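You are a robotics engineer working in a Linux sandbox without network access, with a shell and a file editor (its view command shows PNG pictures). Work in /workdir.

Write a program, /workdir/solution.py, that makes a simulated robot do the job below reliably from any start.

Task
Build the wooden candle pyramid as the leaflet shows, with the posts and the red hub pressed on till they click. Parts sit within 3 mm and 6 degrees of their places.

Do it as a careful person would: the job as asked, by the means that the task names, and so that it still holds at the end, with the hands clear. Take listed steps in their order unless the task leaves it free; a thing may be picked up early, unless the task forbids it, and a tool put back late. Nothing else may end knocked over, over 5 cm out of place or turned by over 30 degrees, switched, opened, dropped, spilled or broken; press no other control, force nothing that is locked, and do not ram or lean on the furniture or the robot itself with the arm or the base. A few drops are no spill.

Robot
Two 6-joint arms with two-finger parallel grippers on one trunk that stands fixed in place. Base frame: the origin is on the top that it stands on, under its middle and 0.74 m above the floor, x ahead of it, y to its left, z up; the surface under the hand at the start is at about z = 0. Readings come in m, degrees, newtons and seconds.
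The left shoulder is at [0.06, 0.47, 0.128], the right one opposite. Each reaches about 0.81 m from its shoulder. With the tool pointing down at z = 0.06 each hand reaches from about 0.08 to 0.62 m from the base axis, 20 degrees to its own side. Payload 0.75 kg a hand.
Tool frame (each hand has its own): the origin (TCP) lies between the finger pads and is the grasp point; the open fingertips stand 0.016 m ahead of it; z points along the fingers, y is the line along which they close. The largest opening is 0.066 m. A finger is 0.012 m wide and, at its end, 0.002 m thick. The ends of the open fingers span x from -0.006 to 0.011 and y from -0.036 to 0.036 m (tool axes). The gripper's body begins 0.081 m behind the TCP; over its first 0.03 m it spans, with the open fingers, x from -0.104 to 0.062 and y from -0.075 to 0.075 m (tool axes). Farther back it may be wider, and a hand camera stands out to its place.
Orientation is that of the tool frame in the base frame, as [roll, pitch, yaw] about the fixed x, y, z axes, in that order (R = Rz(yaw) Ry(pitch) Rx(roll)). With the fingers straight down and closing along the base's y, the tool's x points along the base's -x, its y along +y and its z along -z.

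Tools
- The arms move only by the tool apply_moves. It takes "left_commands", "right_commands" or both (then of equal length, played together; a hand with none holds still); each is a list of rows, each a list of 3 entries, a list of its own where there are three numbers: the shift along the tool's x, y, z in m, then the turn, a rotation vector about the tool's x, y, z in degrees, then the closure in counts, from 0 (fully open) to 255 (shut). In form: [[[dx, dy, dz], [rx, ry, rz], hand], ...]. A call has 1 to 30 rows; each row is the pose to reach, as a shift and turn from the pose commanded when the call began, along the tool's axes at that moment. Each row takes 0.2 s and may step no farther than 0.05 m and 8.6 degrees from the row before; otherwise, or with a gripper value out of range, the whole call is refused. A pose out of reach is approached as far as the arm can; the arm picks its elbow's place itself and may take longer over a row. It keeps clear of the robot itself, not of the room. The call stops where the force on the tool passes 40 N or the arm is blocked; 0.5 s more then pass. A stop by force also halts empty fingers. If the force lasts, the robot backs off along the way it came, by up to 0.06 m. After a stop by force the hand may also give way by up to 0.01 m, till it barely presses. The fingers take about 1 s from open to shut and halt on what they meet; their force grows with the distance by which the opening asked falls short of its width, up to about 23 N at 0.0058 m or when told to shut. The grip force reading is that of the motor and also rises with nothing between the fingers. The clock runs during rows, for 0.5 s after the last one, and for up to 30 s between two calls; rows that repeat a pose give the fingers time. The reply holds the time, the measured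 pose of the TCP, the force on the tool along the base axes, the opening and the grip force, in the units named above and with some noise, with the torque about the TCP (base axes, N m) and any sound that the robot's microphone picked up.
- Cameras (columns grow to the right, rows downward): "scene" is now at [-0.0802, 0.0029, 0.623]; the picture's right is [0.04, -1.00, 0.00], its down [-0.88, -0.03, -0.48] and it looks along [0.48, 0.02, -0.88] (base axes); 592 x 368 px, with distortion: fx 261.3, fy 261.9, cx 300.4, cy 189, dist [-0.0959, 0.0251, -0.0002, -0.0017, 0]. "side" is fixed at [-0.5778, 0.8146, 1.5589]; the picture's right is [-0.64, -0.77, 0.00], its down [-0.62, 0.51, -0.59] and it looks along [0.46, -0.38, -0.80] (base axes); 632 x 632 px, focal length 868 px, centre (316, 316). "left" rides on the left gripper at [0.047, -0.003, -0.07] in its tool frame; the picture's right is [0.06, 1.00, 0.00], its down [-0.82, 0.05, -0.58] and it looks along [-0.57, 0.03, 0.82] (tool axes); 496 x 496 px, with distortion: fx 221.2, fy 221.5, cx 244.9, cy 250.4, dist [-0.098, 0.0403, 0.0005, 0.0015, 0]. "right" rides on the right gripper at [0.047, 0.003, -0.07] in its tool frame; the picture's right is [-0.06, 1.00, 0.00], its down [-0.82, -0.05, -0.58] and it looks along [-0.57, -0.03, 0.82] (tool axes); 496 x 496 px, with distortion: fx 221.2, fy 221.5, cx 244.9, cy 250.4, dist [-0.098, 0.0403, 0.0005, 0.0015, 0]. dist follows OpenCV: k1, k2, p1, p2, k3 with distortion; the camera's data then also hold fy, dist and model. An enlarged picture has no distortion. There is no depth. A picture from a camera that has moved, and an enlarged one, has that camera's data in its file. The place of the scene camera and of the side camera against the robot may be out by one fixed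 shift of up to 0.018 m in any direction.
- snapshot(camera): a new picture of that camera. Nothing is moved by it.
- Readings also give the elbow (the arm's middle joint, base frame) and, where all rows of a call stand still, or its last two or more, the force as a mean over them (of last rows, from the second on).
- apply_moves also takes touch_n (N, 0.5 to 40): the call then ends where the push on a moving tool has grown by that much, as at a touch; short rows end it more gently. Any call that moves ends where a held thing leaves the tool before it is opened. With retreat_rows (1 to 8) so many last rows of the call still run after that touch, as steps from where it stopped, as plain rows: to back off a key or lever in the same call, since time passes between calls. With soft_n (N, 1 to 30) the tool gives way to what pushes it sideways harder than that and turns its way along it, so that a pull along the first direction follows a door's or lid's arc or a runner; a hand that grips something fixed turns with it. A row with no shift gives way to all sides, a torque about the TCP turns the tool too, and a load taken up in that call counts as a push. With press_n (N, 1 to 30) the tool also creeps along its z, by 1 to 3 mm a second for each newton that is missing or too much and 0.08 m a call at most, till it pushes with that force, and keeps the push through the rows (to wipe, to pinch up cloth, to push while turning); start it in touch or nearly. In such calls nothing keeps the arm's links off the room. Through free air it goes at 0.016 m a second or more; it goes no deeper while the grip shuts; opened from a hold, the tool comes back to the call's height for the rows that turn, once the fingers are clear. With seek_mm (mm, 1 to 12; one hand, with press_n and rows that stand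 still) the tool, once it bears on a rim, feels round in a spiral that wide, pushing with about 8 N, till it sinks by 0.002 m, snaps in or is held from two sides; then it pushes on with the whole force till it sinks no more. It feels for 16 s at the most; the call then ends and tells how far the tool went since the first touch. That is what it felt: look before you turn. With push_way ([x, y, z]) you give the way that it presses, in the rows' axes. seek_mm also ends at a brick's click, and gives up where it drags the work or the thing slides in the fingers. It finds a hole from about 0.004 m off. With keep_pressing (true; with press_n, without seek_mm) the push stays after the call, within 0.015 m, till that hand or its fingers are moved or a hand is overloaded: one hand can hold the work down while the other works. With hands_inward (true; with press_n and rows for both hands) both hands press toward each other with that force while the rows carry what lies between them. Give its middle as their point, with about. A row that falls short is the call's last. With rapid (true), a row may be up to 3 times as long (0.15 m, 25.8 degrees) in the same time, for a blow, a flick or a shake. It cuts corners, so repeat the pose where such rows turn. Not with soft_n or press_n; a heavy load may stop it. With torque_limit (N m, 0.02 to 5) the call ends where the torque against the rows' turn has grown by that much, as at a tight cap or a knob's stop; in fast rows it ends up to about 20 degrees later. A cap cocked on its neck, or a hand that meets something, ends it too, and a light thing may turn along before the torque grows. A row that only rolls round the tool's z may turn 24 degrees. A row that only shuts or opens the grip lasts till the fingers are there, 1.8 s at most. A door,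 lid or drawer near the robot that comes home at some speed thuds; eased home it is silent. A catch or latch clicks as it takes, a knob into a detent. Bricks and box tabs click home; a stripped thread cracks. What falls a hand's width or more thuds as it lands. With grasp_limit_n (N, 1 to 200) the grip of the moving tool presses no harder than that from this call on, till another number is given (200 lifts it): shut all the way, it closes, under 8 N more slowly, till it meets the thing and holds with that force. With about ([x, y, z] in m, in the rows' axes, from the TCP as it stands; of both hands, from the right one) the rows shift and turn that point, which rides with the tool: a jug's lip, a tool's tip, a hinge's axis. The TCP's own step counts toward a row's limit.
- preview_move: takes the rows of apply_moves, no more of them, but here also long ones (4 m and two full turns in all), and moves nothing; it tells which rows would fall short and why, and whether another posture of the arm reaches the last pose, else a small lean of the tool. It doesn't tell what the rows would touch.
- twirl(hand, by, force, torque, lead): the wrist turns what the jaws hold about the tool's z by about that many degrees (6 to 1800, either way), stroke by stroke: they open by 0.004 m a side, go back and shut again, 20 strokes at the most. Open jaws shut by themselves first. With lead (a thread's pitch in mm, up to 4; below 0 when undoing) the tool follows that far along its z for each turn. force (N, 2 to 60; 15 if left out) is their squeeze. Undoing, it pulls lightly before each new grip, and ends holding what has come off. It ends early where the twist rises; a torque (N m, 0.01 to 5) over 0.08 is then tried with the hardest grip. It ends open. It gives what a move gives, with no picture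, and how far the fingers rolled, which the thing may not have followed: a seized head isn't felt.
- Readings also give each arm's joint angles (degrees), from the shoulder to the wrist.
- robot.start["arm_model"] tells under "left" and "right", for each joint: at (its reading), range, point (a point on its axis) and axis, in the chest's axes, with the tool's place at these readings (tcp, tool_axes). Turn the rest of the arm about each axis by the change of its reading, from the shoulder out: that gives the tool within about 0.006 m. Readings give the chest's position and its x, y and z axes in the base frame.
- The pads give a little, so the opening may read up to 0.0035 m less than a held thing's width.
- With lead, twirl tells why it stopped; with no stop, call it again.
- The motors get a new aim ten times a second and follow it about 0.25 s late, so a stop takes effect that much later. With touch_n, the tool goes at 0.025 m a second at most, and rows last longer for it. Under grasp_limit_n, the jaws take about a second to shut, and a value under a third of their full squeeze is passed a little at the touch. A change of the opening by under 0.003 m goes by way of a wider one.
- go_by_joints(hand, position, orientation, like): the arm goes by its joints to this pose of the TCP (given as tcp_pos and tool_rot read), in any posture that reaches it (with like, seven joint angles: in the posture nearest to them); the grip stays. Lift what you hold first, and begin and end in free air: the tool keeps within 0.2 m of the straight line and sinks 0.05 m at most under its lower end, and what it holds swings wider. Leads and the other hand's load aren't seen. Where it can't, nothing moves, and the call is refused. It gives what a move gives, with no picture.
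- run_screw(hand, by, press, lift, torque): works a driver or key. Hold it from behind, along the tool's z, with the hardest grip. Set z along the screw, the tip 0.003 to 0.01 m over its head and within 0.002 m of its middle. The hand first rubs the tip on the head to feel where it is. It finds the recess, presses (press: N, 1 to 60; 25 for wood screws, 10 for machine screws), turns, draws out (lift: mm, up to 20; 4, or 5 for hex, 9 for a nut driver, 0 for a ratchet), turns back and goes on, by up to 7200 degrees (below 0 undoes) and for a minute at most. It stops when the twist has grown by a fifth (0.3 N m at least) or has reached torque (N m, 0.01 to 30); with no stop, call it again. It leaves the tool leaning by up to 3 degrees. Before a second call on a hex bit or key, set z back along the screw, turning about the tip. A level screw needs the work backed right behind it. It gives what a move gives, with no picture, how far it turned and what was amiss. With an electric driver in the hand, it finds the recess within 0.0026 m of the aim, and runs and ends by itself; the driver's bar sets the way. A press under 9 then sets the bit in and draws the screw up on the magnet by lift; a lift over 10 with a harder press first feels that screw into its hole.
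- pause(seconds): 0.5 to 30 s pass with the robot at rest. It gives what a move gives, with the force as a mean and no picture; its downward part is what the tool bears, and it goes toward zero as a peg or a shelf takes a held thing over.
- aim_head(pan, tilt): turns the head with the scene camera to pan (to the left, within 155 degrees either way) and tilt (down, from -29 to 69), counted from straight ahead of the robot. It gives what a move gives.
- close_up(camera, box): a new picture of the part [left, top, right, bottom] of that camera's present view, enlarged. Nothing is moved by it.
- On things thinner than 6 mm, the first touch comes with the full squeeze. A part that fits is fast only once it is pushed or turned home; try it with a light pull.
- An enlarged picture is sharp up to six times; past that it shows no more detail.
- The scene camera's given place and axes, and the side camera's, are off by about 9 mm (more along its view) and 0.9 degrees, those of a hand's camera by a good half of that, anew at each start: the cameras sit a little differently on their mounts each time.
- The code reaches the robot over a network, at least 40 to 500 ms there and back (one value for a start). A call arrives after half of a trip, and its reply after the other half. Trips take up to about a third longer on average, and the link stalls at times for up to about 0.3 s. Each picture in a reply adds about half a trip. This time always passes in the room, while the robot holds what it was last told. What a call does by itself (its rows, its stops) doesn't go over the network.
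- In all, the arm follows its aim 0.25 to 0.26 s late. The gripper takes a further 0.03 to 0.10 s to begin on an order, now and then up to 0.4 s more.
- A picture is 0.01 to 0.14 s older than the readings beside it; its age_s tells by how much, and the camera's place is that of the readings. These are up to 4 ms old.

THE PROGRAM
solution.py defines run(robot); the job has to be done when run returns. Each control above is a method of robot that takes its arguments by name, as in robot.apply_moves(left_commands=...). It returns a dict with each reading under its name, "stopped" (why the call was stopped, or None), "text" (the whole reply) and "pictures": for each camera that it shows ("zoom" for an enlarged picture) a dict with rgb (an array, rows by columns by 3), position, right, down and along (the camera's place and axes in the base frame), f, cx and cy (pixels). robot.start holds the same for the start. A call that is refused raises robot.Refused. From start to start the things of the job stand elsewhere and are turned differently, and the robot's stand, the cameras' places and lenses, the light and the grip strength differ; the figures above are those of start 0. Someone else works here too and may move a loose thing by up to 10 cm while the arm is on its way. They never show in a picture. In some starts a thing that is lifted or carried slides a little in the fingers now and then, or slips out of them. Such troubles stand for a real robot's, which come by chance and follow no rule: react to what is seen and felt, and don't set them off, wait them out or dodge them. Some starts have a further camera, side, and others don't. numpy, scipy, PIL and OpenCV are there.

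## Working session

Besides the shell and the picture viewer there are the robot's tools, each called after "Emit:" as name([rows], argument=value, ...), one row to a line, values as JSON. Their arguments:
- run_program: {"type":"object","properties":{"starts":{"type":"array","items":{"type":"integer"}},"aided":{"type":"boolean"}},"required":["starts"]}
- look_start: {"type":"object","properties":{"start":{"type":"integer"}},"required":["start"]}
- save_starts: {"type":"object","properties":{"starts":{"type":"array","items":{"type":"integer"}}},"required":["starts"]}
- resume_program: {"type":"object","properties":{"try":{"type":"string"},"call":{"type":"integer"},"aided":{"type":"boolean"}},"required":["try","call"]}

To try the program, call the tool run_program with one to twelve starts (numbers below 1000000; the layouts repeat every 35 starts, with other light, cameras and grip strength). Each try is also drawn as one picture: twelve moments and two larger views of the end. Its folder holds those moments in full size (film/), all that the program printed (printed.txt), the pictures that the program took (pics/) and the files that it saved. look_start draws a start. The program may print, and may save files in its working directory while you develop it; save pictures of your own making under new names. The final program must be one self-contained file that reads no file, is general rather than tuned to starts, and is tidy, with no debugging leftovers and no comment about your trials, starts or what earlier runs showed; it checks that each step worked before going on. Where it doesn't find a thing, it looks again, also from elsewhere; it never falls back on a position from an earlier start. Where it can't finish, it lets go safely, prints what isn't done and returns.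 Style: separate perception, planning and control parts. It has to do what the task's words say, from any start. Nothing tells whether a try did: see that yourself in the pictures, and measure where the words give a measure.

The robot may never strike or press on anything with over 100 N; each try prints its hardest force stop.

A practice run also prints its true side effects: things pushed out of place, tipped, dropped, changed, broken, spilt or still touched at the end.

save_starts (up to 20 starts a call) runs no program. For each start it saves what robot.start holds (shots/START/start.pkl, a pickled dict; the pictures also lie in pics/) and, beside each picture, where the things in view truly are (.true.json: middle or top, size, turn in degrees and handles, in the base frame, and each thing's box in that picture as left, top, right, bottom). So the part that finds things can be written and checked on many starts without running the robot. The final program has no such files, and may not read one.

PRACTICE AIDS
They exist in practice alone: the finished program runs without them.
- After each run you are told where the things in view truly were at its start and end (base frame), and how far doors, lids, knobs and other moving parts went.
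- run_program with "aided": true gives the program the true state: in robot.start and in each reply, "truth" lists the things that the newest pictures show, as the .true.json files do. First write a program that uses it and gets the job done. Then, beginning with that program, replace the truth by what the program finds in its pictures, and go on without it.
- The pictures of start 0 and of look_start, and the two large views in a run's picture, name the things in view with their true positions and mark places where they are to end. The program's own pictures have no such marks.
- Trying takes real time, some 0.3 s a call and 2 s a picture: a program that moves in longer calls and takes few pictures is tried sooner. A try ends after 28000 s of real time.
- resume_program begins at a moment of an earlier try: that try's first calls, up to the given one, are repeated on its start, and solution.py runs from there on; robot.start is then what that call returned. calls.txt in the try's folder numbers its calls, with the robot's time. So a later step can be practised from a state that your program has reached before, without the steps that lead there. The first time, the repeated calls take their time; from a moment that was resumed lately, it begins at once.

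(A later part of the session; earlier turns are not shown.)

```bash
cd /workdir; cat src/d_vision.py
```

```text
# ======================================================================================
# Perception: pictures, and fitting a solid's outline to them
# ======================================================================================

def ramp(value, width):
    return 0.5 + 0.5 * np.tanh(value / (2 * width))


class Palette:
    """One camera's colour cast, taken from the green of the table, and how dim white may look in it."""

    def __init__(self, rgb, dimmest):
        self.cast, self.dimmest = np.array([-0.17, -0.2], np.float32), dimmest
        for _ in range(3):
            red, blue, light = self.tones(rgb[::3, ::3])
            green = (red < 0.09) & (np.abs(blue) < 0.14) & (light > 3.8)
            if green.mean() > 0.03:
                self.cast += [np.median(red[green]), np.median(blue[green])]

    def tones(self, rgb):
        logs = np.log(rgb.astype(np.float32) + 6)
        return logs[..., 0] - logs[..., 1] - self.cast[0], logs[..., 2] - logs[..., 1] - self.cast[1], logs.max(-1)

    def likeness(self, rgb):
        """For each material, how much each pixel looks like it (0 to 1)."""
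        rgb = cv2.GaussianBlur(rgb, (0, 0), 0.6)
        red, blue, light = self.tones(rgb)
        glare, burnt = ramp(light - 5.5, 0.02), ramp(rgb[..., 1] - np.float32(240), 4)
        grey = ramp(red - 0.1, 0.02) * ramp(0.38 - red, 0.03) * ramp(blue + 0.07, 0.03)
        dark = ramp(4.1 - light, 0.1)
        looks = np.empty((11,) + red.shape, np.float32)
        looks[TABLE] = ramp(0.12 - red, 0.02) * ramp(blue + 0.25, 0.04) * (1 - glare)
        looks[WOOD] = (ramp(red - 0.23 + 0.15 * glare + 0.3 * burnt, 0.03) * ramp(0.72 - red, 0.04)
                       * ramp(0.02 + 0.15 * burnt - blue, 0.03) * ramp(blue + 0.62, 0.05))
        looks[RED] = ramp(red - 0.63, 0.05) * ramp(blue + 0.25, 0.05)
        looks[WHITE] = looks[PAPER] = np.maximum(grey, glare * ramp(blue + 0.07, 0.03)) * ramp(light - self.dimmest, 0.1)
        looks[BLACK] = looks[GRIPPER] = ramp(4.35 - light, 0.1) * ramp(0.5 - red, 0.05) * ramp(red - 0.07, 0.03)
        looks[BRASS] = ramp(red - 0.05, 0.05) * ramp(-0.5 - blue + 0.3 * glare, 0.06)
        looks[STEEL] = ramp(red - 0.04, 0.03) * ramp(0.4 - red, 0.03) * ramp(blue + 0.15, 0.04)
        looks[HOLE] = np.maximum(dark, 0.4 * looks[RED])
        looks[BROWN] = ramp(red - 0.4, 0.03) * ramp(0.72 - red, 0.04) * ramp(blue + 0.24, 0.03)
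        return looks


class View:
    """An undistorted picture. Points are given in the camera's frame."""

    def __init__(self, picture, palette):
        self.focal, self.centre = picture['f'], np.array([picture['cx'], picture['cy']])
        self.rgb = picture['rgb']
        if 'dist' in picture:
            lens = np.array([[self.focal, 0, self.centre[0]], [0, picture['fy'], self.centre[1]], [0, 0, 1]])
            plain = np.array([[self.focal, 0, self.centre[0]], [0, self.focal, self.centre[1]], [0, 0, 1]])
            self.rgb = cv2.undistort(self.rgb, lens, np.array(picture['dist']), None, plain)
        self.size = np.array(self.rgb.shape[1::-1])
        self.colour = cv2.cvtColor(self.rgb.astype(np.float32) / 255, cv2.COLOR_RGB2Lab)
        self.looks = palette.likeness(self.rgb)

    def project(self, points):
        return points[..., :2] / np.maximum(points[..., 2:], 1e-3) * self.focal + self.centre

    def rays(self, pixels):
        return unit(np.c_[(pixels - self.centre) / self.focal, np.ones(len(pixels))])

    def holds(self, pixels, margin=3):
        return ((pixels >= margin) & (pixels < self.size - 1 - margin)).all(-1)

    def like(self, material, pixels):
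        column, row = np.moveaxis(np.clip(np.rint(pixels), 0, self.size - 1).astype(int), -1, 0)
        return self.looks[material, row, column]

    def shows(self, points, others, stride=6):
        """Which of these points are in the picture and not hidden behind the (solid, frame) pairs."""
        pixels = self.project(points)
        cells, index = np.unique(np.rint(pixels.reshape(-1, 2).clip(0, self.size) / stride) @ (1, 1j), return_inverse=True)
        far = cast_all(others, self.rays(np.c_[cells.real, cells.imag] * stride))[0][index].reshape(points.shape[:-1])
        return self.holds(pixels) & (far > np.linalg.norm(points, axis=-1) - 6)


def cast_all(bodies, rays):
    """Distance, material, normal and index of the first of the (solid, frame) pairs on each ray."""
    count = len(rays)
    far, material, normal, which = np.full(count, np.inf), np.full(count, TABLE), np.zeros((count, 3)), np.full(count, -1)
    for index, (solid, frame) in enumerate(bodies):
        middle, radius = solid.bounds()
        middle = carry(frame, middle)
        near = np.flatnonzero(middle @ middle - np.maximum(rays @ middle, 0) ** 2 < radius ** 2)
        if len(near):
            reach, stuff, facing = solid.cast(inverse(frame)[:3, 3], rays[near] @ frame[:3, :3])
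            first = reach < far[near]
            near = near[first]
            far[near], material[near], normal[near], which[near] = reach[first], stuff[first], facing[first], index
    return far, material, normal, which


class Outline:
    """Points on the visible edges of a solid in one view, with the material on either side."""

    def __init__(self, view, solid, frame, others=(), count=260):
        self.view = view
        eye = inverse(frame)[:3, 3]
        scale = norm(carry(frame, solid.bounds()[0])) / view.focal
        points, tangents = solid.contours(eye, max(2.5 * scale, solid.bounds()[1] / 45))
        keep = view.holds(view.project(carry(frame, points)))
        points, tangents = points[keep], tangents[keep]
        keep = solid.cast(eye, unit(points - eye))[0] > np.linalg.norm(points - eye, axis=1) - 0.6
        points, tangents = points[keep], tangents[keep]
        seen = carry(frame, points)
        pixels = view.project(seen)
        along = unit(view.project(carry(frame, points + 0.1 * tangents)) - pixels)
        normals = np.c_[-along[:, 1], along[:, 0]]
        bodies = [(solid, frame), *others]
        back, front = (cast_all(bodies, view.rays(pixels + side * normals)) for side in (-0.8, 0.8))
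        distance = np.linalg.norm(seen, axis=1)
        hidden = np.zeros(len(points), bool)
        for side in (-3, 3) if len(others) else ():
            far, material = cast_all(others, view.rays(pixels + side * normals))[:2]
            hidden |= (far < distance - 1.5) | ((material == GRIPPER) & (far < distance + 12))
        with np.errstate(invalid='ignore'):
            step = np.abs(back[0] - front[0]) > 5
        crease = (back[2] * front[2]).sum(1) < 0.45
        shows = (back[1] != front[1]) | ((step | crease) & (back[1] != GRIPPER))
        keep = np.flatnonzero(shows & ~hidden & ((back[3] == 0) | (front[3] == 0)))
        keep = keep[np.linspace(0, len(keep) - 1, min(count, len(keep))).astype(int)]
        self.points, self.pixels, self.normals = points[keep], pixels[keep], normals[keep]
        self.sides = np.c_[back[1][keep], front[1][keep]]
        self.own = np.c_[back[3][keep] == 0, front[3][keep] == 0]
        self.plain = self.sides[:, 0] == self.sides[:, 1]
        self.frame, self.scale = frame, scale

    def search(self, reach, choices=4):
        """Finds the likeliest picture edges across each point."""
        view, steps = self.view, np.arange(-reach - 3, reach + 4)
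        line = self.pixels[:, None] + self.normals[:, None] * steps[:, None]
        along = np.c_[self.normals[:, 1], -self.normals[:, 0]][:, None]
        colour = sum(cv2.remap(view.colour, (line + along * aside).astype(np.float32), None, cv2.INTER_LINEAR,
                               borderMode=cv2.BORDER_REPLICATE) for aside in (-1.5, 0, 1.5)) / 3
        slope = np.linalg.norm((colour[:, 2:] - colour[:, :-2]) * (0.6, 1, 1), axis=2)
        before, peak, after = slope[:, 1:-3], slope[:, 2:-2], slope[:, 3:-1]
        offset = steps[3:-3] + np.clip(0.5 * (before - after) / np.minimum(before - 2 * peak + after, -1e-6), -0.5, 0.5)
        score = ((peak >= before) & (peak > after) & (peak > 1.2)) * peak / (peak + 4)
        length = 2 * reach + 1
        for side, starts in enumerate(((0, 1, 2), (4, 5, 6))):
            mine, theirs = (view.like(self.sides[:, k, None], line) for k in (side, 1 - side))
            near = np.max([mine[:, k:k + length] for k in starts], axis=0)
            alien = 1 - np.min([theirs[:, k:k + length] for k in starts], axis=0)
            score = score * np.where(self.own[:, side, None], 0.1 + 0.9 * near, 0.15 + 0.85 * np.maximum(near, 0.6 * alien))
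        lighter = colour[:, 5:-1, 0] - colour[:, 1:-5, 0]
        gloomy = np.isin(self.sides, (HOLE, BLACK, GRIPPER)).astype(int)
        score = score * np.where(lighter * (gloomy[:, :1] - gloomy[:, 1:]) < 0, 0.2, 1)
        score = score * np.where(self.plain, 0.5, 1)[:, None]
        best = np.argsort(-score / (1 + (offset / reach) ** 2), axis=1)[:, :choices]
        self.offsets, self.scores = np.take_along_axis(offset, best, 1), np.take_along_axis(score, best, 1)
        return self

    def agreement(self):
        return float((self.scores / (1 + (self.offsets / 2.5) ** 2)).max(1).mean()) if len(self.points) else 0.0

    def misses(self, frame, blur):
        """Each point's distance from its best edge, that edge's score, and how a step moves the point."""
        seen = carry(frame, self.points)
        gaps = self.offsets - ((self.view.project(seen) - self.pixels) * self.normals).sum(1)[:, None]
        best = (self.scores / (1 + (gaps / blur) ** 2)).argmax(1)[:, None]
        gain = self.view.focal / seen[:, 2:]
        push = (gain * np.c_[self.normals, -(self.normals * seen[:, :2]).sum(1) / seen[:, 2]]) @ frame[:3, :3]
        return (np.take_along_axis(gaps, best, 1)[:, 0], np.take_along_axis(self.scores, best, 1)[:, 0],
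                np.c_[push, np.radians(np.cross(self.points, push))])

    def scan(self, offsets, width):
        """How well the colours on both sides of the outline agree with each shift (camera frame)."""
        use = np.flatnonzero(~self.plain)
        use = use[::max(1, len(use) // 70)]
        if len(use) < 6:
            return np.zeros(len(offsets))
        pixels = self.view.project(carry(self.frame, self.points[use]) + offsets[:, None])
        agree = 1
        for side, sign in enumerate((-1, 1)):
            probe = pixels + sign * width * self.normals[use]
            mine, theirs = (self.view.like(self.sides[use, k], probe) for k in (side, 1 - side))
            agree = agree * np.where(self.own[use, side], mine, np.maximum(mine, 0.6 * (1 - theirs)))
        return (agree * self.view.holds(pixels)).mean(1)


class Fit:
    """A solid's frame in the camera, refined on its edges from a start and a Gaussian prior."""

    ROUNDS = ((12, (8, 5, 3)), (6, (3, 2, 1.5)), (3, (1.2, 0.9, 0.9)))

    def __init__(self, sights, prior, spread, start=None, rounds=ROUNDS):
        self.frame = prior if start is None else start
        self.support, self.count, self.surprise = 0.0, 0, 0.0
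        stiffness = np.linalg.inv(spread)
        for reach, blurs in rounds:
            outlines = [Outline(view, solid, self.frame, others) for view, solid, others in sights]
            self.outlines = outlines = [line.search(reach) for line in outlines if len(line.points) >= 8]
            if not outlines:
                self.support = 0.0
                return
            for blur in blurs:
                gap, score, slopes = map(np.concatenate, zip(*(line.misses(self.frame, blur) for line in outlines)))
                weight = score / (1 + (gap / blur) ** 2) ** 2 * min(1, 30 / len(gap))
                self.information, pull = slopes.T @ (slopes * weight[:, None]), slopes.T @ (weight * gap)
                step = np.linalg.solve(self.information + stiffness, pull + stiffness @ difference(self.frame, prior))
                self.frame, self.pull = nudge(self.frame, step), pull - self.information @ step
        worth = np.where(np.concatenate([line.plain for line in outlines]), 0.3, 1)
        found = np.minimum(score / worth.clip(0.5) / 0.35, 1) / (1 + (gap / 1.3) ** 4)
        self.support, self.count = float(found @ worth / worth.sum()), float(worth.sum())
        step = difference(prior, self.frame)
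        self.surprise = float(np.sqrt(step @ stiffness @ step))

    def merit(self):
        return self.support * self.count / (self.count + 10) - 0.002 * self.surprise ** 2

    def trusted(self):
        return self.support > 0.5 and self.count >= 14 and self.surprise < 7
```

```bash
cd /workdir; export OMP_NUM_THREADS=1; time python dev/turn1.py h 0 1 2
```

```text
46 0.6930394172668457
real	1m10.796s
user	0m56.968s
sys	0m13.905s
```

View /tmp/m.png

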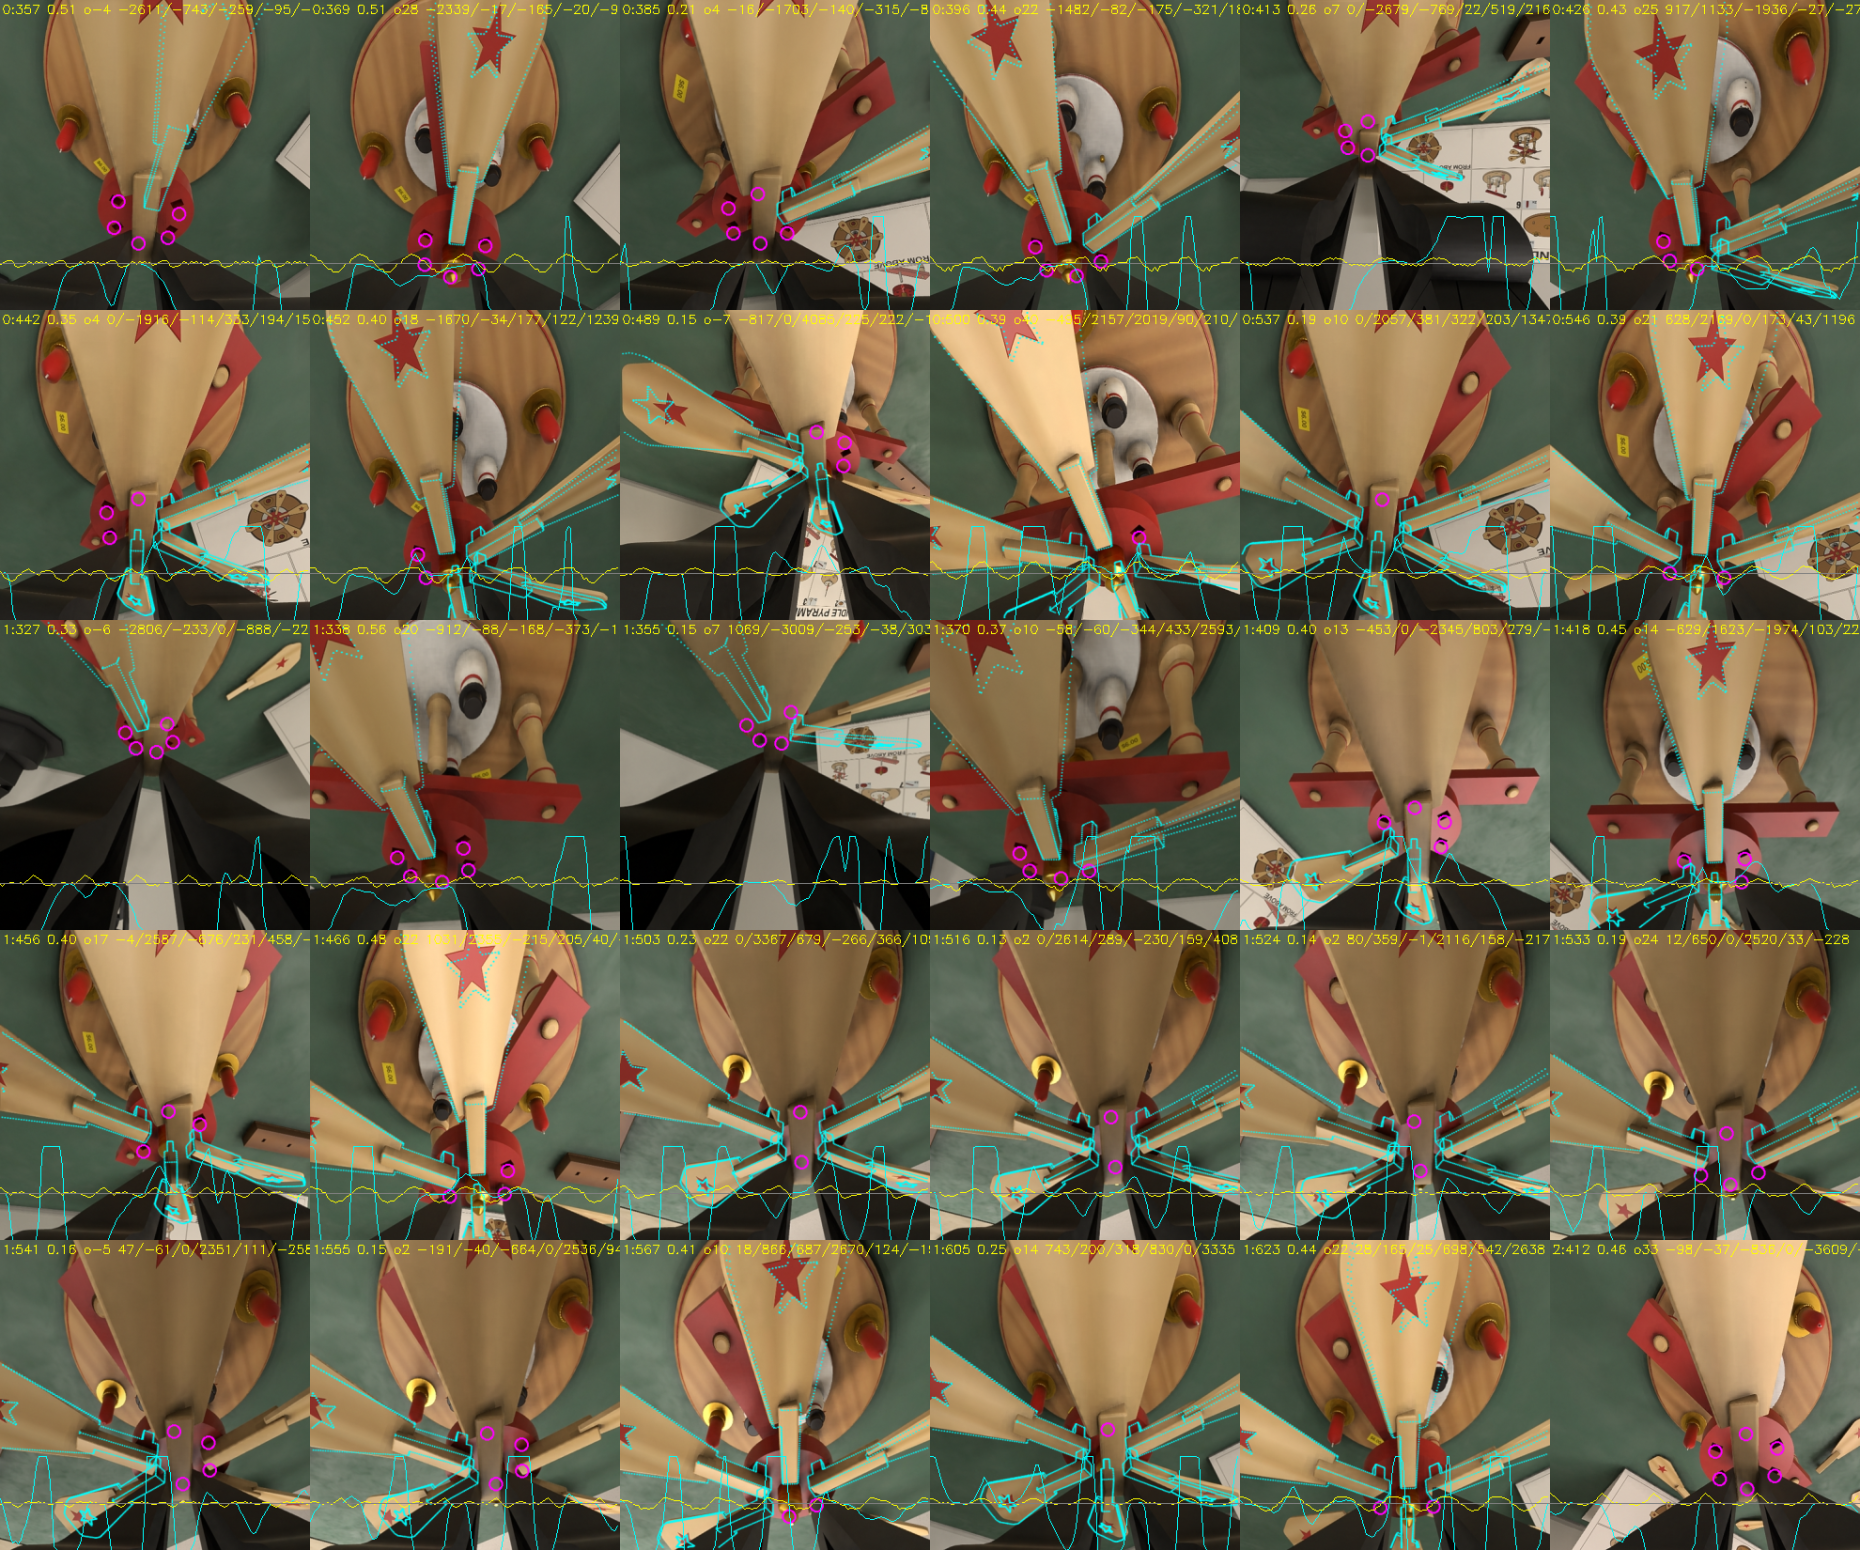

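```bash
cd /workdir; cat dev/f.sh; grep -n "SETBACK" runs/027_start*/log.txt | grep -v "out of reach" | cut -c1-150 | head -60; echo; grep -n -m1 -B14 -A12 "SETBACK.*out of reach" runs/027_start3/log.txt | cut -c1-260
```

```text
f () 
{ 
    grep -v "presence" runs/027_start$1/log.txt | grep -n "" | awk -F: -v a="$2" -v b="$3" '{split($2,x,"|"); c=substr(x[1],2)+0; if (c>=a && c<=b) print}' | cut -d: -f2- | cut -c1-${4:-190}
}
runs/027_start1/log.txt:73:[61|124] !!!!! SETBACK the turntable or its seat has shifted
runs/027_start10/log.txt:180:[173|374] !!!!! SETBACK the snowman is not where it was
runs/027_start10/log.txt:280:[302|656] !!!!! SETBACK the snowman or its seat has shifted
runs/027_start10/log.txt:358:[358|816] !!!!! SETBACK no snowman can be brought to its place
runs/027_start12/log.txt:147:[133|279] !!!!! SETBACK the snowman did not stay where it was put
runs/027_start12/log.txt:179:[191|406] !!!!! SETBACK the snowman or its seat has shifted
runs/027_start12/log.txt:234:[236|532] !!!!! SETBACK the snowman is not where it was
runs/027_start12/log.txt:365:[352|845] !!!!! SETBACK no snowman can be brought to its place
runs/027_start12/log.txt:421:[390|932] !!!!! SETBACK no snowman can be brought to its place
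runs/027_start12/log.txt:430:[394|944] !!!!! SETBACK no snowman can be brought to its place
runs/027_start12/log.txt:438:[397|944] !!!!! SETBACK no snowman can be brought to its place
runs/027_start17/log.txt:287:[296|501] !!!!! SETBACK the candle would not go in
runs/027_start2/log.txt:147:[130|240] !!!!! SETBACK the snowman or its seat has shifted
runs/027_start2/log.txt:153:[133|245] !!!!! SETBACK the snowman or its seat has shifted
runs/027_start2/log.txt:516:[495|905] !!!!! SETBACK the hub is not where it was
runs/027_start2/log.txt:522:[498|909] !!!!! SETBACK the hub is not where it was
runs/027_start2/log.txt:535:[508|927] !!!!! SETBACK the hub is not where it was
runs/027_start2/log.txt:541:[511|932] !!!!! SETBACK the hub is not where it was
runs/027_start3/log.txt:139:[136|225] !!!!! SETBACK the snowman did not stay where it was put
runs/027_start3/log.txt:172:[196|324] !!!!! SETBACK the snowman did not stay where it was put
runs/027_start4/log.txt:137:[125|233] !!!!! SETBACK the snowman did not stay where it was put
runs/027_start4/log.txt:155:[165|305] !!!!! SETBACK the snowman or its seat has shifted
runs/027_start4/log.txt:225:[237|469] !!!!! SETBACK the snowman did not go home
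runs/027_start4/log.txt:342:[357|670] !!!!! SETBACK the candle would not go in
runs/027_start4/log.txt:464:[452|833] !!!!! SETBACK the crossbar would not go in
runs/027_start4/log.txt:549:[502|912] !!!!! SETBACK the hub is not where it was
runs/027_start6/log.txt:266:[243|484] !!!!! SETBACK stopped in row 3 (left hand): the held thing left the tool; the commanded pose is now the measured
runs/027_start6/log.txt:304:[283|556] !!!!! SETBACK no post can be brought to its place
runs/027_start6/log.txt:309:[287|564] !!!!! SETBACK no post can be brought to its place
runs/027_start6/log.txt:313:[290|564] !!!!! SETBACK no post can be brought to its place
runs/027_start7/log.txt:68:[55|86] !!!!! SETBACK the turntable is not where it was
runs/027_start7/log.txt:138:[118|200] !!!!! SETBACK the snowman did not go home
runs/027_start7/log.txt:439:[374|641] !!!!! SETBACK the crossbar would not go in
runs/027_start7/log.txt:504:[408|689] !!!!! SETBACK the crossbar would not go in
runs/027_start7/log.txt:573:[446|750] !!!!! SETBACK the crossbar would not go in
runs/027_start7/log.txt:638:[480|800] !!!!! SETBACK the crossbar would not go in
runs/027_start7/log.txt:719:[540|901] !!!!! SETBACK the crossbar would not go in
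runs/027_start7/log.txt:910:[716|1206] !!!!! SETBACK stopped in row 1 (left hand): the held thing left the tool; the commanded pose is now the measure
runs/027_start8/log.txt:140:[123|206] !!!!! SETBACK the snowman did not stay where it was put
runs/027_start8/log.txt:234:[201|309] !!!!! SETBACK the snowman or its seat has shifted
runs/027_start8/log.txt:251:[219|337] !!!!! SETBACK the snowman did not stay where it was put
runs/027_start8/log.txt:357:[298|437] !!!!! SETBACK no snowman can be brought to its place
runs/027_start8/log.txt:464:[377|532] !!!!! SETBACK no snowman can be brought to its place
runs/027_start8/log.txt:569:[455|618] !!!!! SETBACK no snowman can be brought to its place

348-[336|645] travel left to [130. 379. 195.] [-52. -77. 146.   0.  76.  -0.] room 25.0 25.0
349-[339|668]   fit 153 left snowman FAIL sup 0.29 n 93 sur 0.9 [ 4.74 -1.3  -0.14  0.    0.01  0.01]
350-[339|668]   FORGET snowman [ 415.3 -237.3   -0. ] yaw 0 tilt 0.0
351-[340|668]   fit 154 left snowman FAIL sup 0.19 n 173 sur 0.6 [-0.4  -1.42  2.71 -3.44 -0.25 -0.24]
352-[340|668]   FORGET snowman [490.  326.7  12.8] yaw -130 tilt 95.5
353-[341|668]   fit 155 left snowman FAIL sup 0.15 n 228 sur 0.6 [ 0.34 -4.18 -2.05 -2.88  1.59 -0.19]
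354-[341|668]   FORGET snowman [497.5  86.4  12.8] yaw 90 tilt 95.5
355-[342|668]   fit 156 left snowman FAIL sup 0.48 n 96 sur 2.0 [-16.26  26.5    0.66  -0.04  -0.01   0.  ]
356-[342|668]   FORGET snowman [ 388.8 -178.5    0. ] yaw 0 tilt 0.0
357-[343|668]   fit 157 left snowman FAIL sup 0.19 n 190 sur 0.8 [ 0.02 -2.34  1.81 -0.34  1.78 -0.02]
358-[343|668]   FORGET snowman [498.7 105.2  12.8] yaw 100 tilt 95.5
359-[344|668]   fit 158 left snowman FAIL sup 0.28 n 173 sur 1.7 [-0.76 -8.16  4.85 -0.33 -1.89 -0.03]
360-[344|668]   FORGET snowman [486.9 331.4  12.8] yaw -100 tilt 95.5
361-[344|668] travel left to [399. 422. 373.] [ -8.  -8.  72.   0. 100.   0.] room -inf 25.0
362:[345|694] !!!!! SETBACK left hand out of reach, approached as far as the arm can
363-[346|694] !!!!! SETBACK left hand out of reach, approached as far as the arm can
364-[347|695] !!!!! SETBACK left hand out of reach, approached as far as the arm can
365-[348|696] !!!!! SETBACK left hand out of reach, approached as far as the arm can
366-[349|697] !!!!! SETBACK left hand out of reach, approached as far as the arm can
367-[350|698] !!!!! SETBACK left hand out of reach, approached as far as the arm can
368-[351|699] !!!!! SETBACK left hand out of reach, approached as far as the arm can
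369-[352|700] !!!!! SETBACK left hand out of reach, approached as far as the arm can
370-[353|700] !!!!! SETBACK left hand out of reach, approached as far as the arm can
371-[354|701] !!!!! SETBACK left hand out of reach, approached as far as the arm can
372-[355|702] !!!!! SETBACK left hand out of reach, approached as far as the arm can
373-[356|703] !!!!! SETBACK left hand out of reach, approached as far as the arm can
374-[357|704] !!!!! SETBACK left hand out of reach, approached as far as the arm can
```

```bash
cd /workdir; . dev/f.sh; sed -n '343,350p' runs/027_start3/calls.txt | cut -c1-300; grep -n "travel left" runs/027_start3/log.txt | tail -5 | cut -c1-200; echo; f 6 236 290 200; echo; f 7 108 119 220; echo; f 4 228 238 220
```

```text
343 683.3 s close_up
344 687.2 s close_up
345 693.6 s apply_moves
346 694.4 s apply_moves
347 695.3 s apply_moves
348 696.1 s apply_moves
349 697.0 s apply_moves
350 697.8 s apply_moves
309:[312|592] travel left to [425.  15. 195.] [-51.  22.  72.  -0.  50.   0.] room 25.0 25.0
322:[320|606] travel left to [392. 334. 195.] [-22. -20. 124.   0.  41.  -0.] room 25.0 25.0
335:[328|626] travel left to [170.  36. 195.] [-76.  -3. 107.  -0.  41.   0.] room 25.0 25.0
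348:[336|645] travel left to [130. 379. 195.] [-52. -77. 146.   0.  76.  -0.] room 25.0 25.0
361:[344|668] travel left to [399. 422. 373.] [ -8.  -8.  72.   0. 100.   0.] room -inf 25.0

[236|470]   lined up in 2 [-0.64  0.46 -1.98  0.45  0.03  0.  ]
[237|472]   stroke -8.5 [ 3.28  0.06 14.28  0.38 -1.27 -0.  ] F [ 1.5 -1.1 11. ] gap 13.4 q [-47.  12. 113.   1.  16.  -3.]
[239|474]   fit 115 left post ok sup 0.30/0.95 n 203 sur 2.8 [-1.23  8.84  0.59 14.85  2.35 -0.26]
[239|474]   fit 116 left base ok sup 0.96 n 237 sur 0.4 [-0.22 -0.13  0.04  0.01  0.05  0.01]
[242|482]   lined up in 4 [-0.14  0.5  -1.73 -0.02  0.35  0.  ]
[243|484]   TEXT ['stopped in row 3 (left hand): the held thing left the tool; the commanded pose is now the measured one'] stopped in row 3 (left hand): the held thing left the tool; the commanded po
[243|484] !!!!! SETBACK stopped in row 3 (left hand): the held thing left the tool; the commanded pose is now the measured one
[244|485]   FORGET post [401.7 110.6  21.9] yaw 31 tilt 0.6
[246|487] travel left to [399. 422. 373.] [ -8.  -8.  72.   0. 100.   0.] room -inf 25.0
[249|497] !!!!! SETBACK left hand out of reach, approached as far as the arm can
[251|497]   fit 117 scene base ok sup 0.93 n 226 sur 0.3 [-0.06 -0.02  0.04 -0.01 -0.   -0.02]
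[253|497]   fit 118 scene post ok sup 0.91 n 234 sur 1.7 [-0.12 -0.39  5.99 -8.54  0.33 -0.23]
[253|497]   FOUND post [522.8 150.6  11.3] yaw -83 tilt 91.6
[253|497] ===== PICK post right cost 0.9 grip 1 spare False at [ 414.1 -374.9    0. ] yaw 0 tilt 0.0 
[253|497] travel right to [ 399. -379.   98.] [ 15.  -7. 127.  -0.  41.   0.] room 25.0 8.6
[255|509]   fit 119 right post ok sup 0.96 n 228 sur 0.7 [-0.14  0.05 -0.21 -0.08 -0.08  0.01]
[257|511]   fit 120 right post ok sup 0.95 n 228 sur 0.7 [ 0.18 -0.01 -0.21 -0.02  0.01  0.05]
[258|514]   grasp miss [ 0.63  0.47 -1.09  0.02  0.22 -0.02] F [-0.4  0.4  3.2] gap 35.4 q [ 15.   0. 127.  -1.  35.  -5.]
[261|518]   fit 121 right post ok sup 0.91 n 226 sur 0.4 [-0.42  0.1   0.25  0.19  0.1  -0.  ]
[261|518]   in hand [ 0.78  0.14 -0.33  0.35  0.26 -0.01] F [ 0.1  0.  -5.7] gap 13.3 q [ 15.  -4. 124.  -2.  42.  -5.]
[261|518] ----- FIT post right [402.  -38.2  16. ] yaw 30 tilt 0.1
[261|518] travel right to [401. -39. 111.] [53. 27. 76. -4. 57.  9.] room 25.0 19.9
[263|524]   fit 122 right post ok sup 0.84 n 196 sur 0.1 [-0.06 -0.04 -0.02 -0.01  0.07 -0.  ]
[263|524]   fit 123 right base ok sup 0.90 n 228 sur 0.6 [-0.3   0.29  0.    0.04  0.02  0.06]
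[265|527]   fit 124 right post ok sup 0.86 n 185 sur 0.1 [-0.01 -0.01 -0.01 -0.01  0.01 -0.  ]
[265|527]   fit 125 right base ok sup 0.91 n 236 sur 0.6 [-0.17  0.07 -0.01 -0.   -0.02  0.03]
[266|530]   lined up in 2 [-0.79 -0.47 -1.68 -0.11  0.19 -0.  ]
[267|532]   stroke -8.8 [ 2.33 -0.68 12.26 -0.14 -0.71  0.  ] F [0.7 0.3 8.9] gap 13.3 q [52. 29. 79. -5. 54.  5.]
[269|534]   fit 126 right post ok sup 0.70/0.87 n 187 sur 0.4 [-1.23 -0.27 -0.05 -0.38  1.91 -0.02]
[269|534]   fit 127 right base ok sup 0.91 n 237 sur 0.6 [ 0.02 -0.19 -0.03 -0.03 -0.01 -0.  ]
[271|539]   lined up in 3 [-0.19 -0.14  1.06 -0.05 -0.08 -0.  ]
[272|540]   stroke -11.6 [ 1.97 -0.31 12.43 -0.08 -1.08  0.  ] F [1.9 1.7 9.9] gap 13.3 q [53. 27. 82. -6. 50.  5.]
[274|542]   fit 128 right post ok sup 0.59/0.87 n 190 sur 0.6 [-2.12 -0.85  0.01 -1.27  3.27  0.01]
[274|542]   fit 129 right base ok sup 0.93 n 236 sur 0.2 [-0.02  0.04  0.03  0.   -0.01  0.02]
[276|547]   lined up in 3 [-0.1  -0.25  0.9  -0.13 -0.06 -0.  ]
[277|549]   stroke -11.4 [ 1.6   0.35  5.14  0.04 -0.26  0.  ] F [1.4 1.2 3.2] gap 13.3 q [53. 26. 86. -7. 45.  6.]
[278|551]   TEXT ['heard: snap'] None
[278|551]   stroke -7.1 [ 1.87  0.57  0.66  0.04 -0.36  0.  ] F [-1.4 -1.9  9.8] gap 13.3 q [53. 27. 86. -7. 44.  6.]
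[282|556]   fit 130 right post ok sup 0.89 n 174 sur 0.2 [ 0.34  0.16  0.06 -0.02 -0.01  0.  ]
[282|556]   LEFT post seated [ 0.3   0.14  0.06 -0.03 -0.   -0.  ]
[282|556]   TRUTH [397. -44.  77.] -61.0 0 believed [402.2 -38.   16.1] yaw 30 tilt 0.1
[283|556] !!!!! SETBACK no post can be brought to its place
[284|556] travel right to [ 399. -422.  373.] [  8.  -8.  72.   0. 100.   0.] room 9.0 25.0
[286|564]   fit 131 scene base ok sup 0.94 n 231 sur 0.3 [ 0.01 -0.02  0.05  0.01 -0.01 -0.01]
[287|564]   fit 132 scene post ok sup 0.89 n 234 sur 0.2 [ 0.09  0.09  0.05 -0.07  0.04 -0.  ]
[287|564] !!!!! SETBACK no post can be brought to its place
[289|564]   fit 133 scene base ok sup 0.95 n 231 sur 0.2 [ 0.   -0.01  0.04  0.   -0.   -0.01]
[290|564]   fit 134 scene post ok sup 0.89 n 234 sur 0.1 [ 0.08  0.08  0.02 -0.01 -0.    0.  ]
[290|564] !!!!! SETBACK no post can be brought to its place
[290|564] END free ['post', 'candle', 'candle', 'crossbar', 'hub', 'vane', 'vane', 'vane', 'vane', 'vane', 'vane'] real 1306 cpu 109 {'measure': 71, 'measure_turning': 13, 'search': 22, 'route': 2, 'n

[110|189]   fit 51 right snowman ok sup 0.82 n 226 sur 0.8 [ 0.31  0.56 -0.24 -0.09  0.61  0.14]
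[110|189]   in hand [ 1.05  0.01 -1.12 -0.03 -0.74  0.49] F [ 0.5  0.3 -5.1] gap 21.5 q [ 50.  32.  82. -24.  46.  50.]
[110|189] ----- FIT snowman right [306.7   7.5  26.6] yaw 15 tilt 0.3
[110|189] travel right to [302.   5.  85.] [ 70.  24.  90. -28.  45.  56.] room 25.0 14.6
[112|193]   fit 52 right snowman ok sup 0.82 n 210 sur 0.2 [ 0.01  0.01 -0.06  0.02  0.09  0.  ]
[112|193]   fit 53 right turntable ok sup 0.94 n 260 sur 0.7 [ 0.05 -0.44 -0.27 -0.03 -0.01  1.14]
[112|193]   turned turntable by -0.4
[114|196]   fit 54 right snowman ok sup 0.79 n 201 sur 0.2 [ 0.04 -0.    0.01  0.01  0.   -0.  ]
[114|196]   fit 55 right turntable ok sup 0.92 n 260 sur 0.9 [ 0.25 -0.21  0.12 -0.05  0.04 -0.1 ]
[115|198]   lined up in 2 [ 0.05  0.75 -0.05 -0.12 -0.25 -0.  ]
[116|199]   stroke -10.4 [-0.01  0.26  4.71 -0.22 -0.26 -0.  ] F [-0.8 -0.6  8.1] gap 21.5 q [ 69.  26.  93. -30.  42.  60.]
[117|200]   stroke -6.7 [ 1.03 -1.59  0.21 -0.32 -0.54 -0.  ] F [-1.3 -1.6  7.7] gap 21.6 q [ 69.  27.  93. -31.  41.  60.]
[118|200]   fit 56 right snowman ok sup 0.34/0.81 n 217 sur 1.7 [-1.7  -0.58  0.78 -3.14  9.41  0.13]
[118|200]   fit 57 right turntable ok sup 0.37/0.93 n 260 sur 0.7 [-0.39 -0.12  0.67  3.07  0.7   0.66]
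[118|200] !!!!! SETBACK the snowman did not go home

[229|459]   stroke 18.0 [-3.66  0.33 12.43  0.12  1.56  0.11] F [-2.  -1.6 -3.7] gap 16.8 q [  45.   31.   82.   31.   86. -127.]
[230|459]   fit 91 right snowman ok sup 0.24/0.80 n 178 sur 1.3 [ 2.52 -2.04 -0.75 -0.48 -3.54  0.16]
[230|459]   fit 92 right turntable ok sup 0.50/0.88 n 257 sur 1.0 [ 0.12 -0.55 -1.04 -4.7  -0.55  4.61]
[230|459]   turned turntable by 1.6
[232|463]   fit 93 right snowman ok sup 0.81 n 178 sur 0.4 [ 0.08 -0.1   0.13  0.21 -0.19  0.02]
[232|463]   fit 94 right turntable ok sup 0.88 n 257 sur 0.7 [-0.18  0.21  0.1   0.    0.01  0.  ]
[232|463]   lined up in 1 [-0.04  0.3   0.44 -0.02 -0.31  0.  ]
[233|466]   stroke -10.9 [-0.18  0.1   3.39  0.24 -0.31  0.  ] F [2.9 1.7 7.2] gap 16.8 q [  47.   34.   76.   28.   90. -121.]
[234|467]   stroke -5.4 [ 0.06  0.8   2.81  0.52 -0.45  0.01] F [ 1.6  0.3 12.6] gap 16.8 q [  47.   34.   77.   28.   89. -121.]
[235|468]   stroke -3.0 [ 0.99  0.67  1.71  0.49 -0.64  0.01] F [ 1.9 -1.4 14.6] gap 16.5 q [  47.   34.   77.   28.   89. -121.]
[236|469]   stroke -3.0 [ 0.67  1.07 -1.39  0.61 -0.68  0.01] F [-0.9 -2.9 15.3] gap 16.1 q [  47.   35.   77.   28.   89. -122.]
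[237|469]   fit 95 right snowman ok sup 0.15/0.72 n 167 sur 2.3 [-1.21 -2.25  6.19 -4.44  1.43  0.15]
[237|469]   fit 96 right turntable ok sup 0.40/0.88 n 260 sur 1.0 [-0.06  0.11  0.99  4.7   0.54  0.8 ]
[237|469] !!!!! SETBACK the snowman did not go home
```

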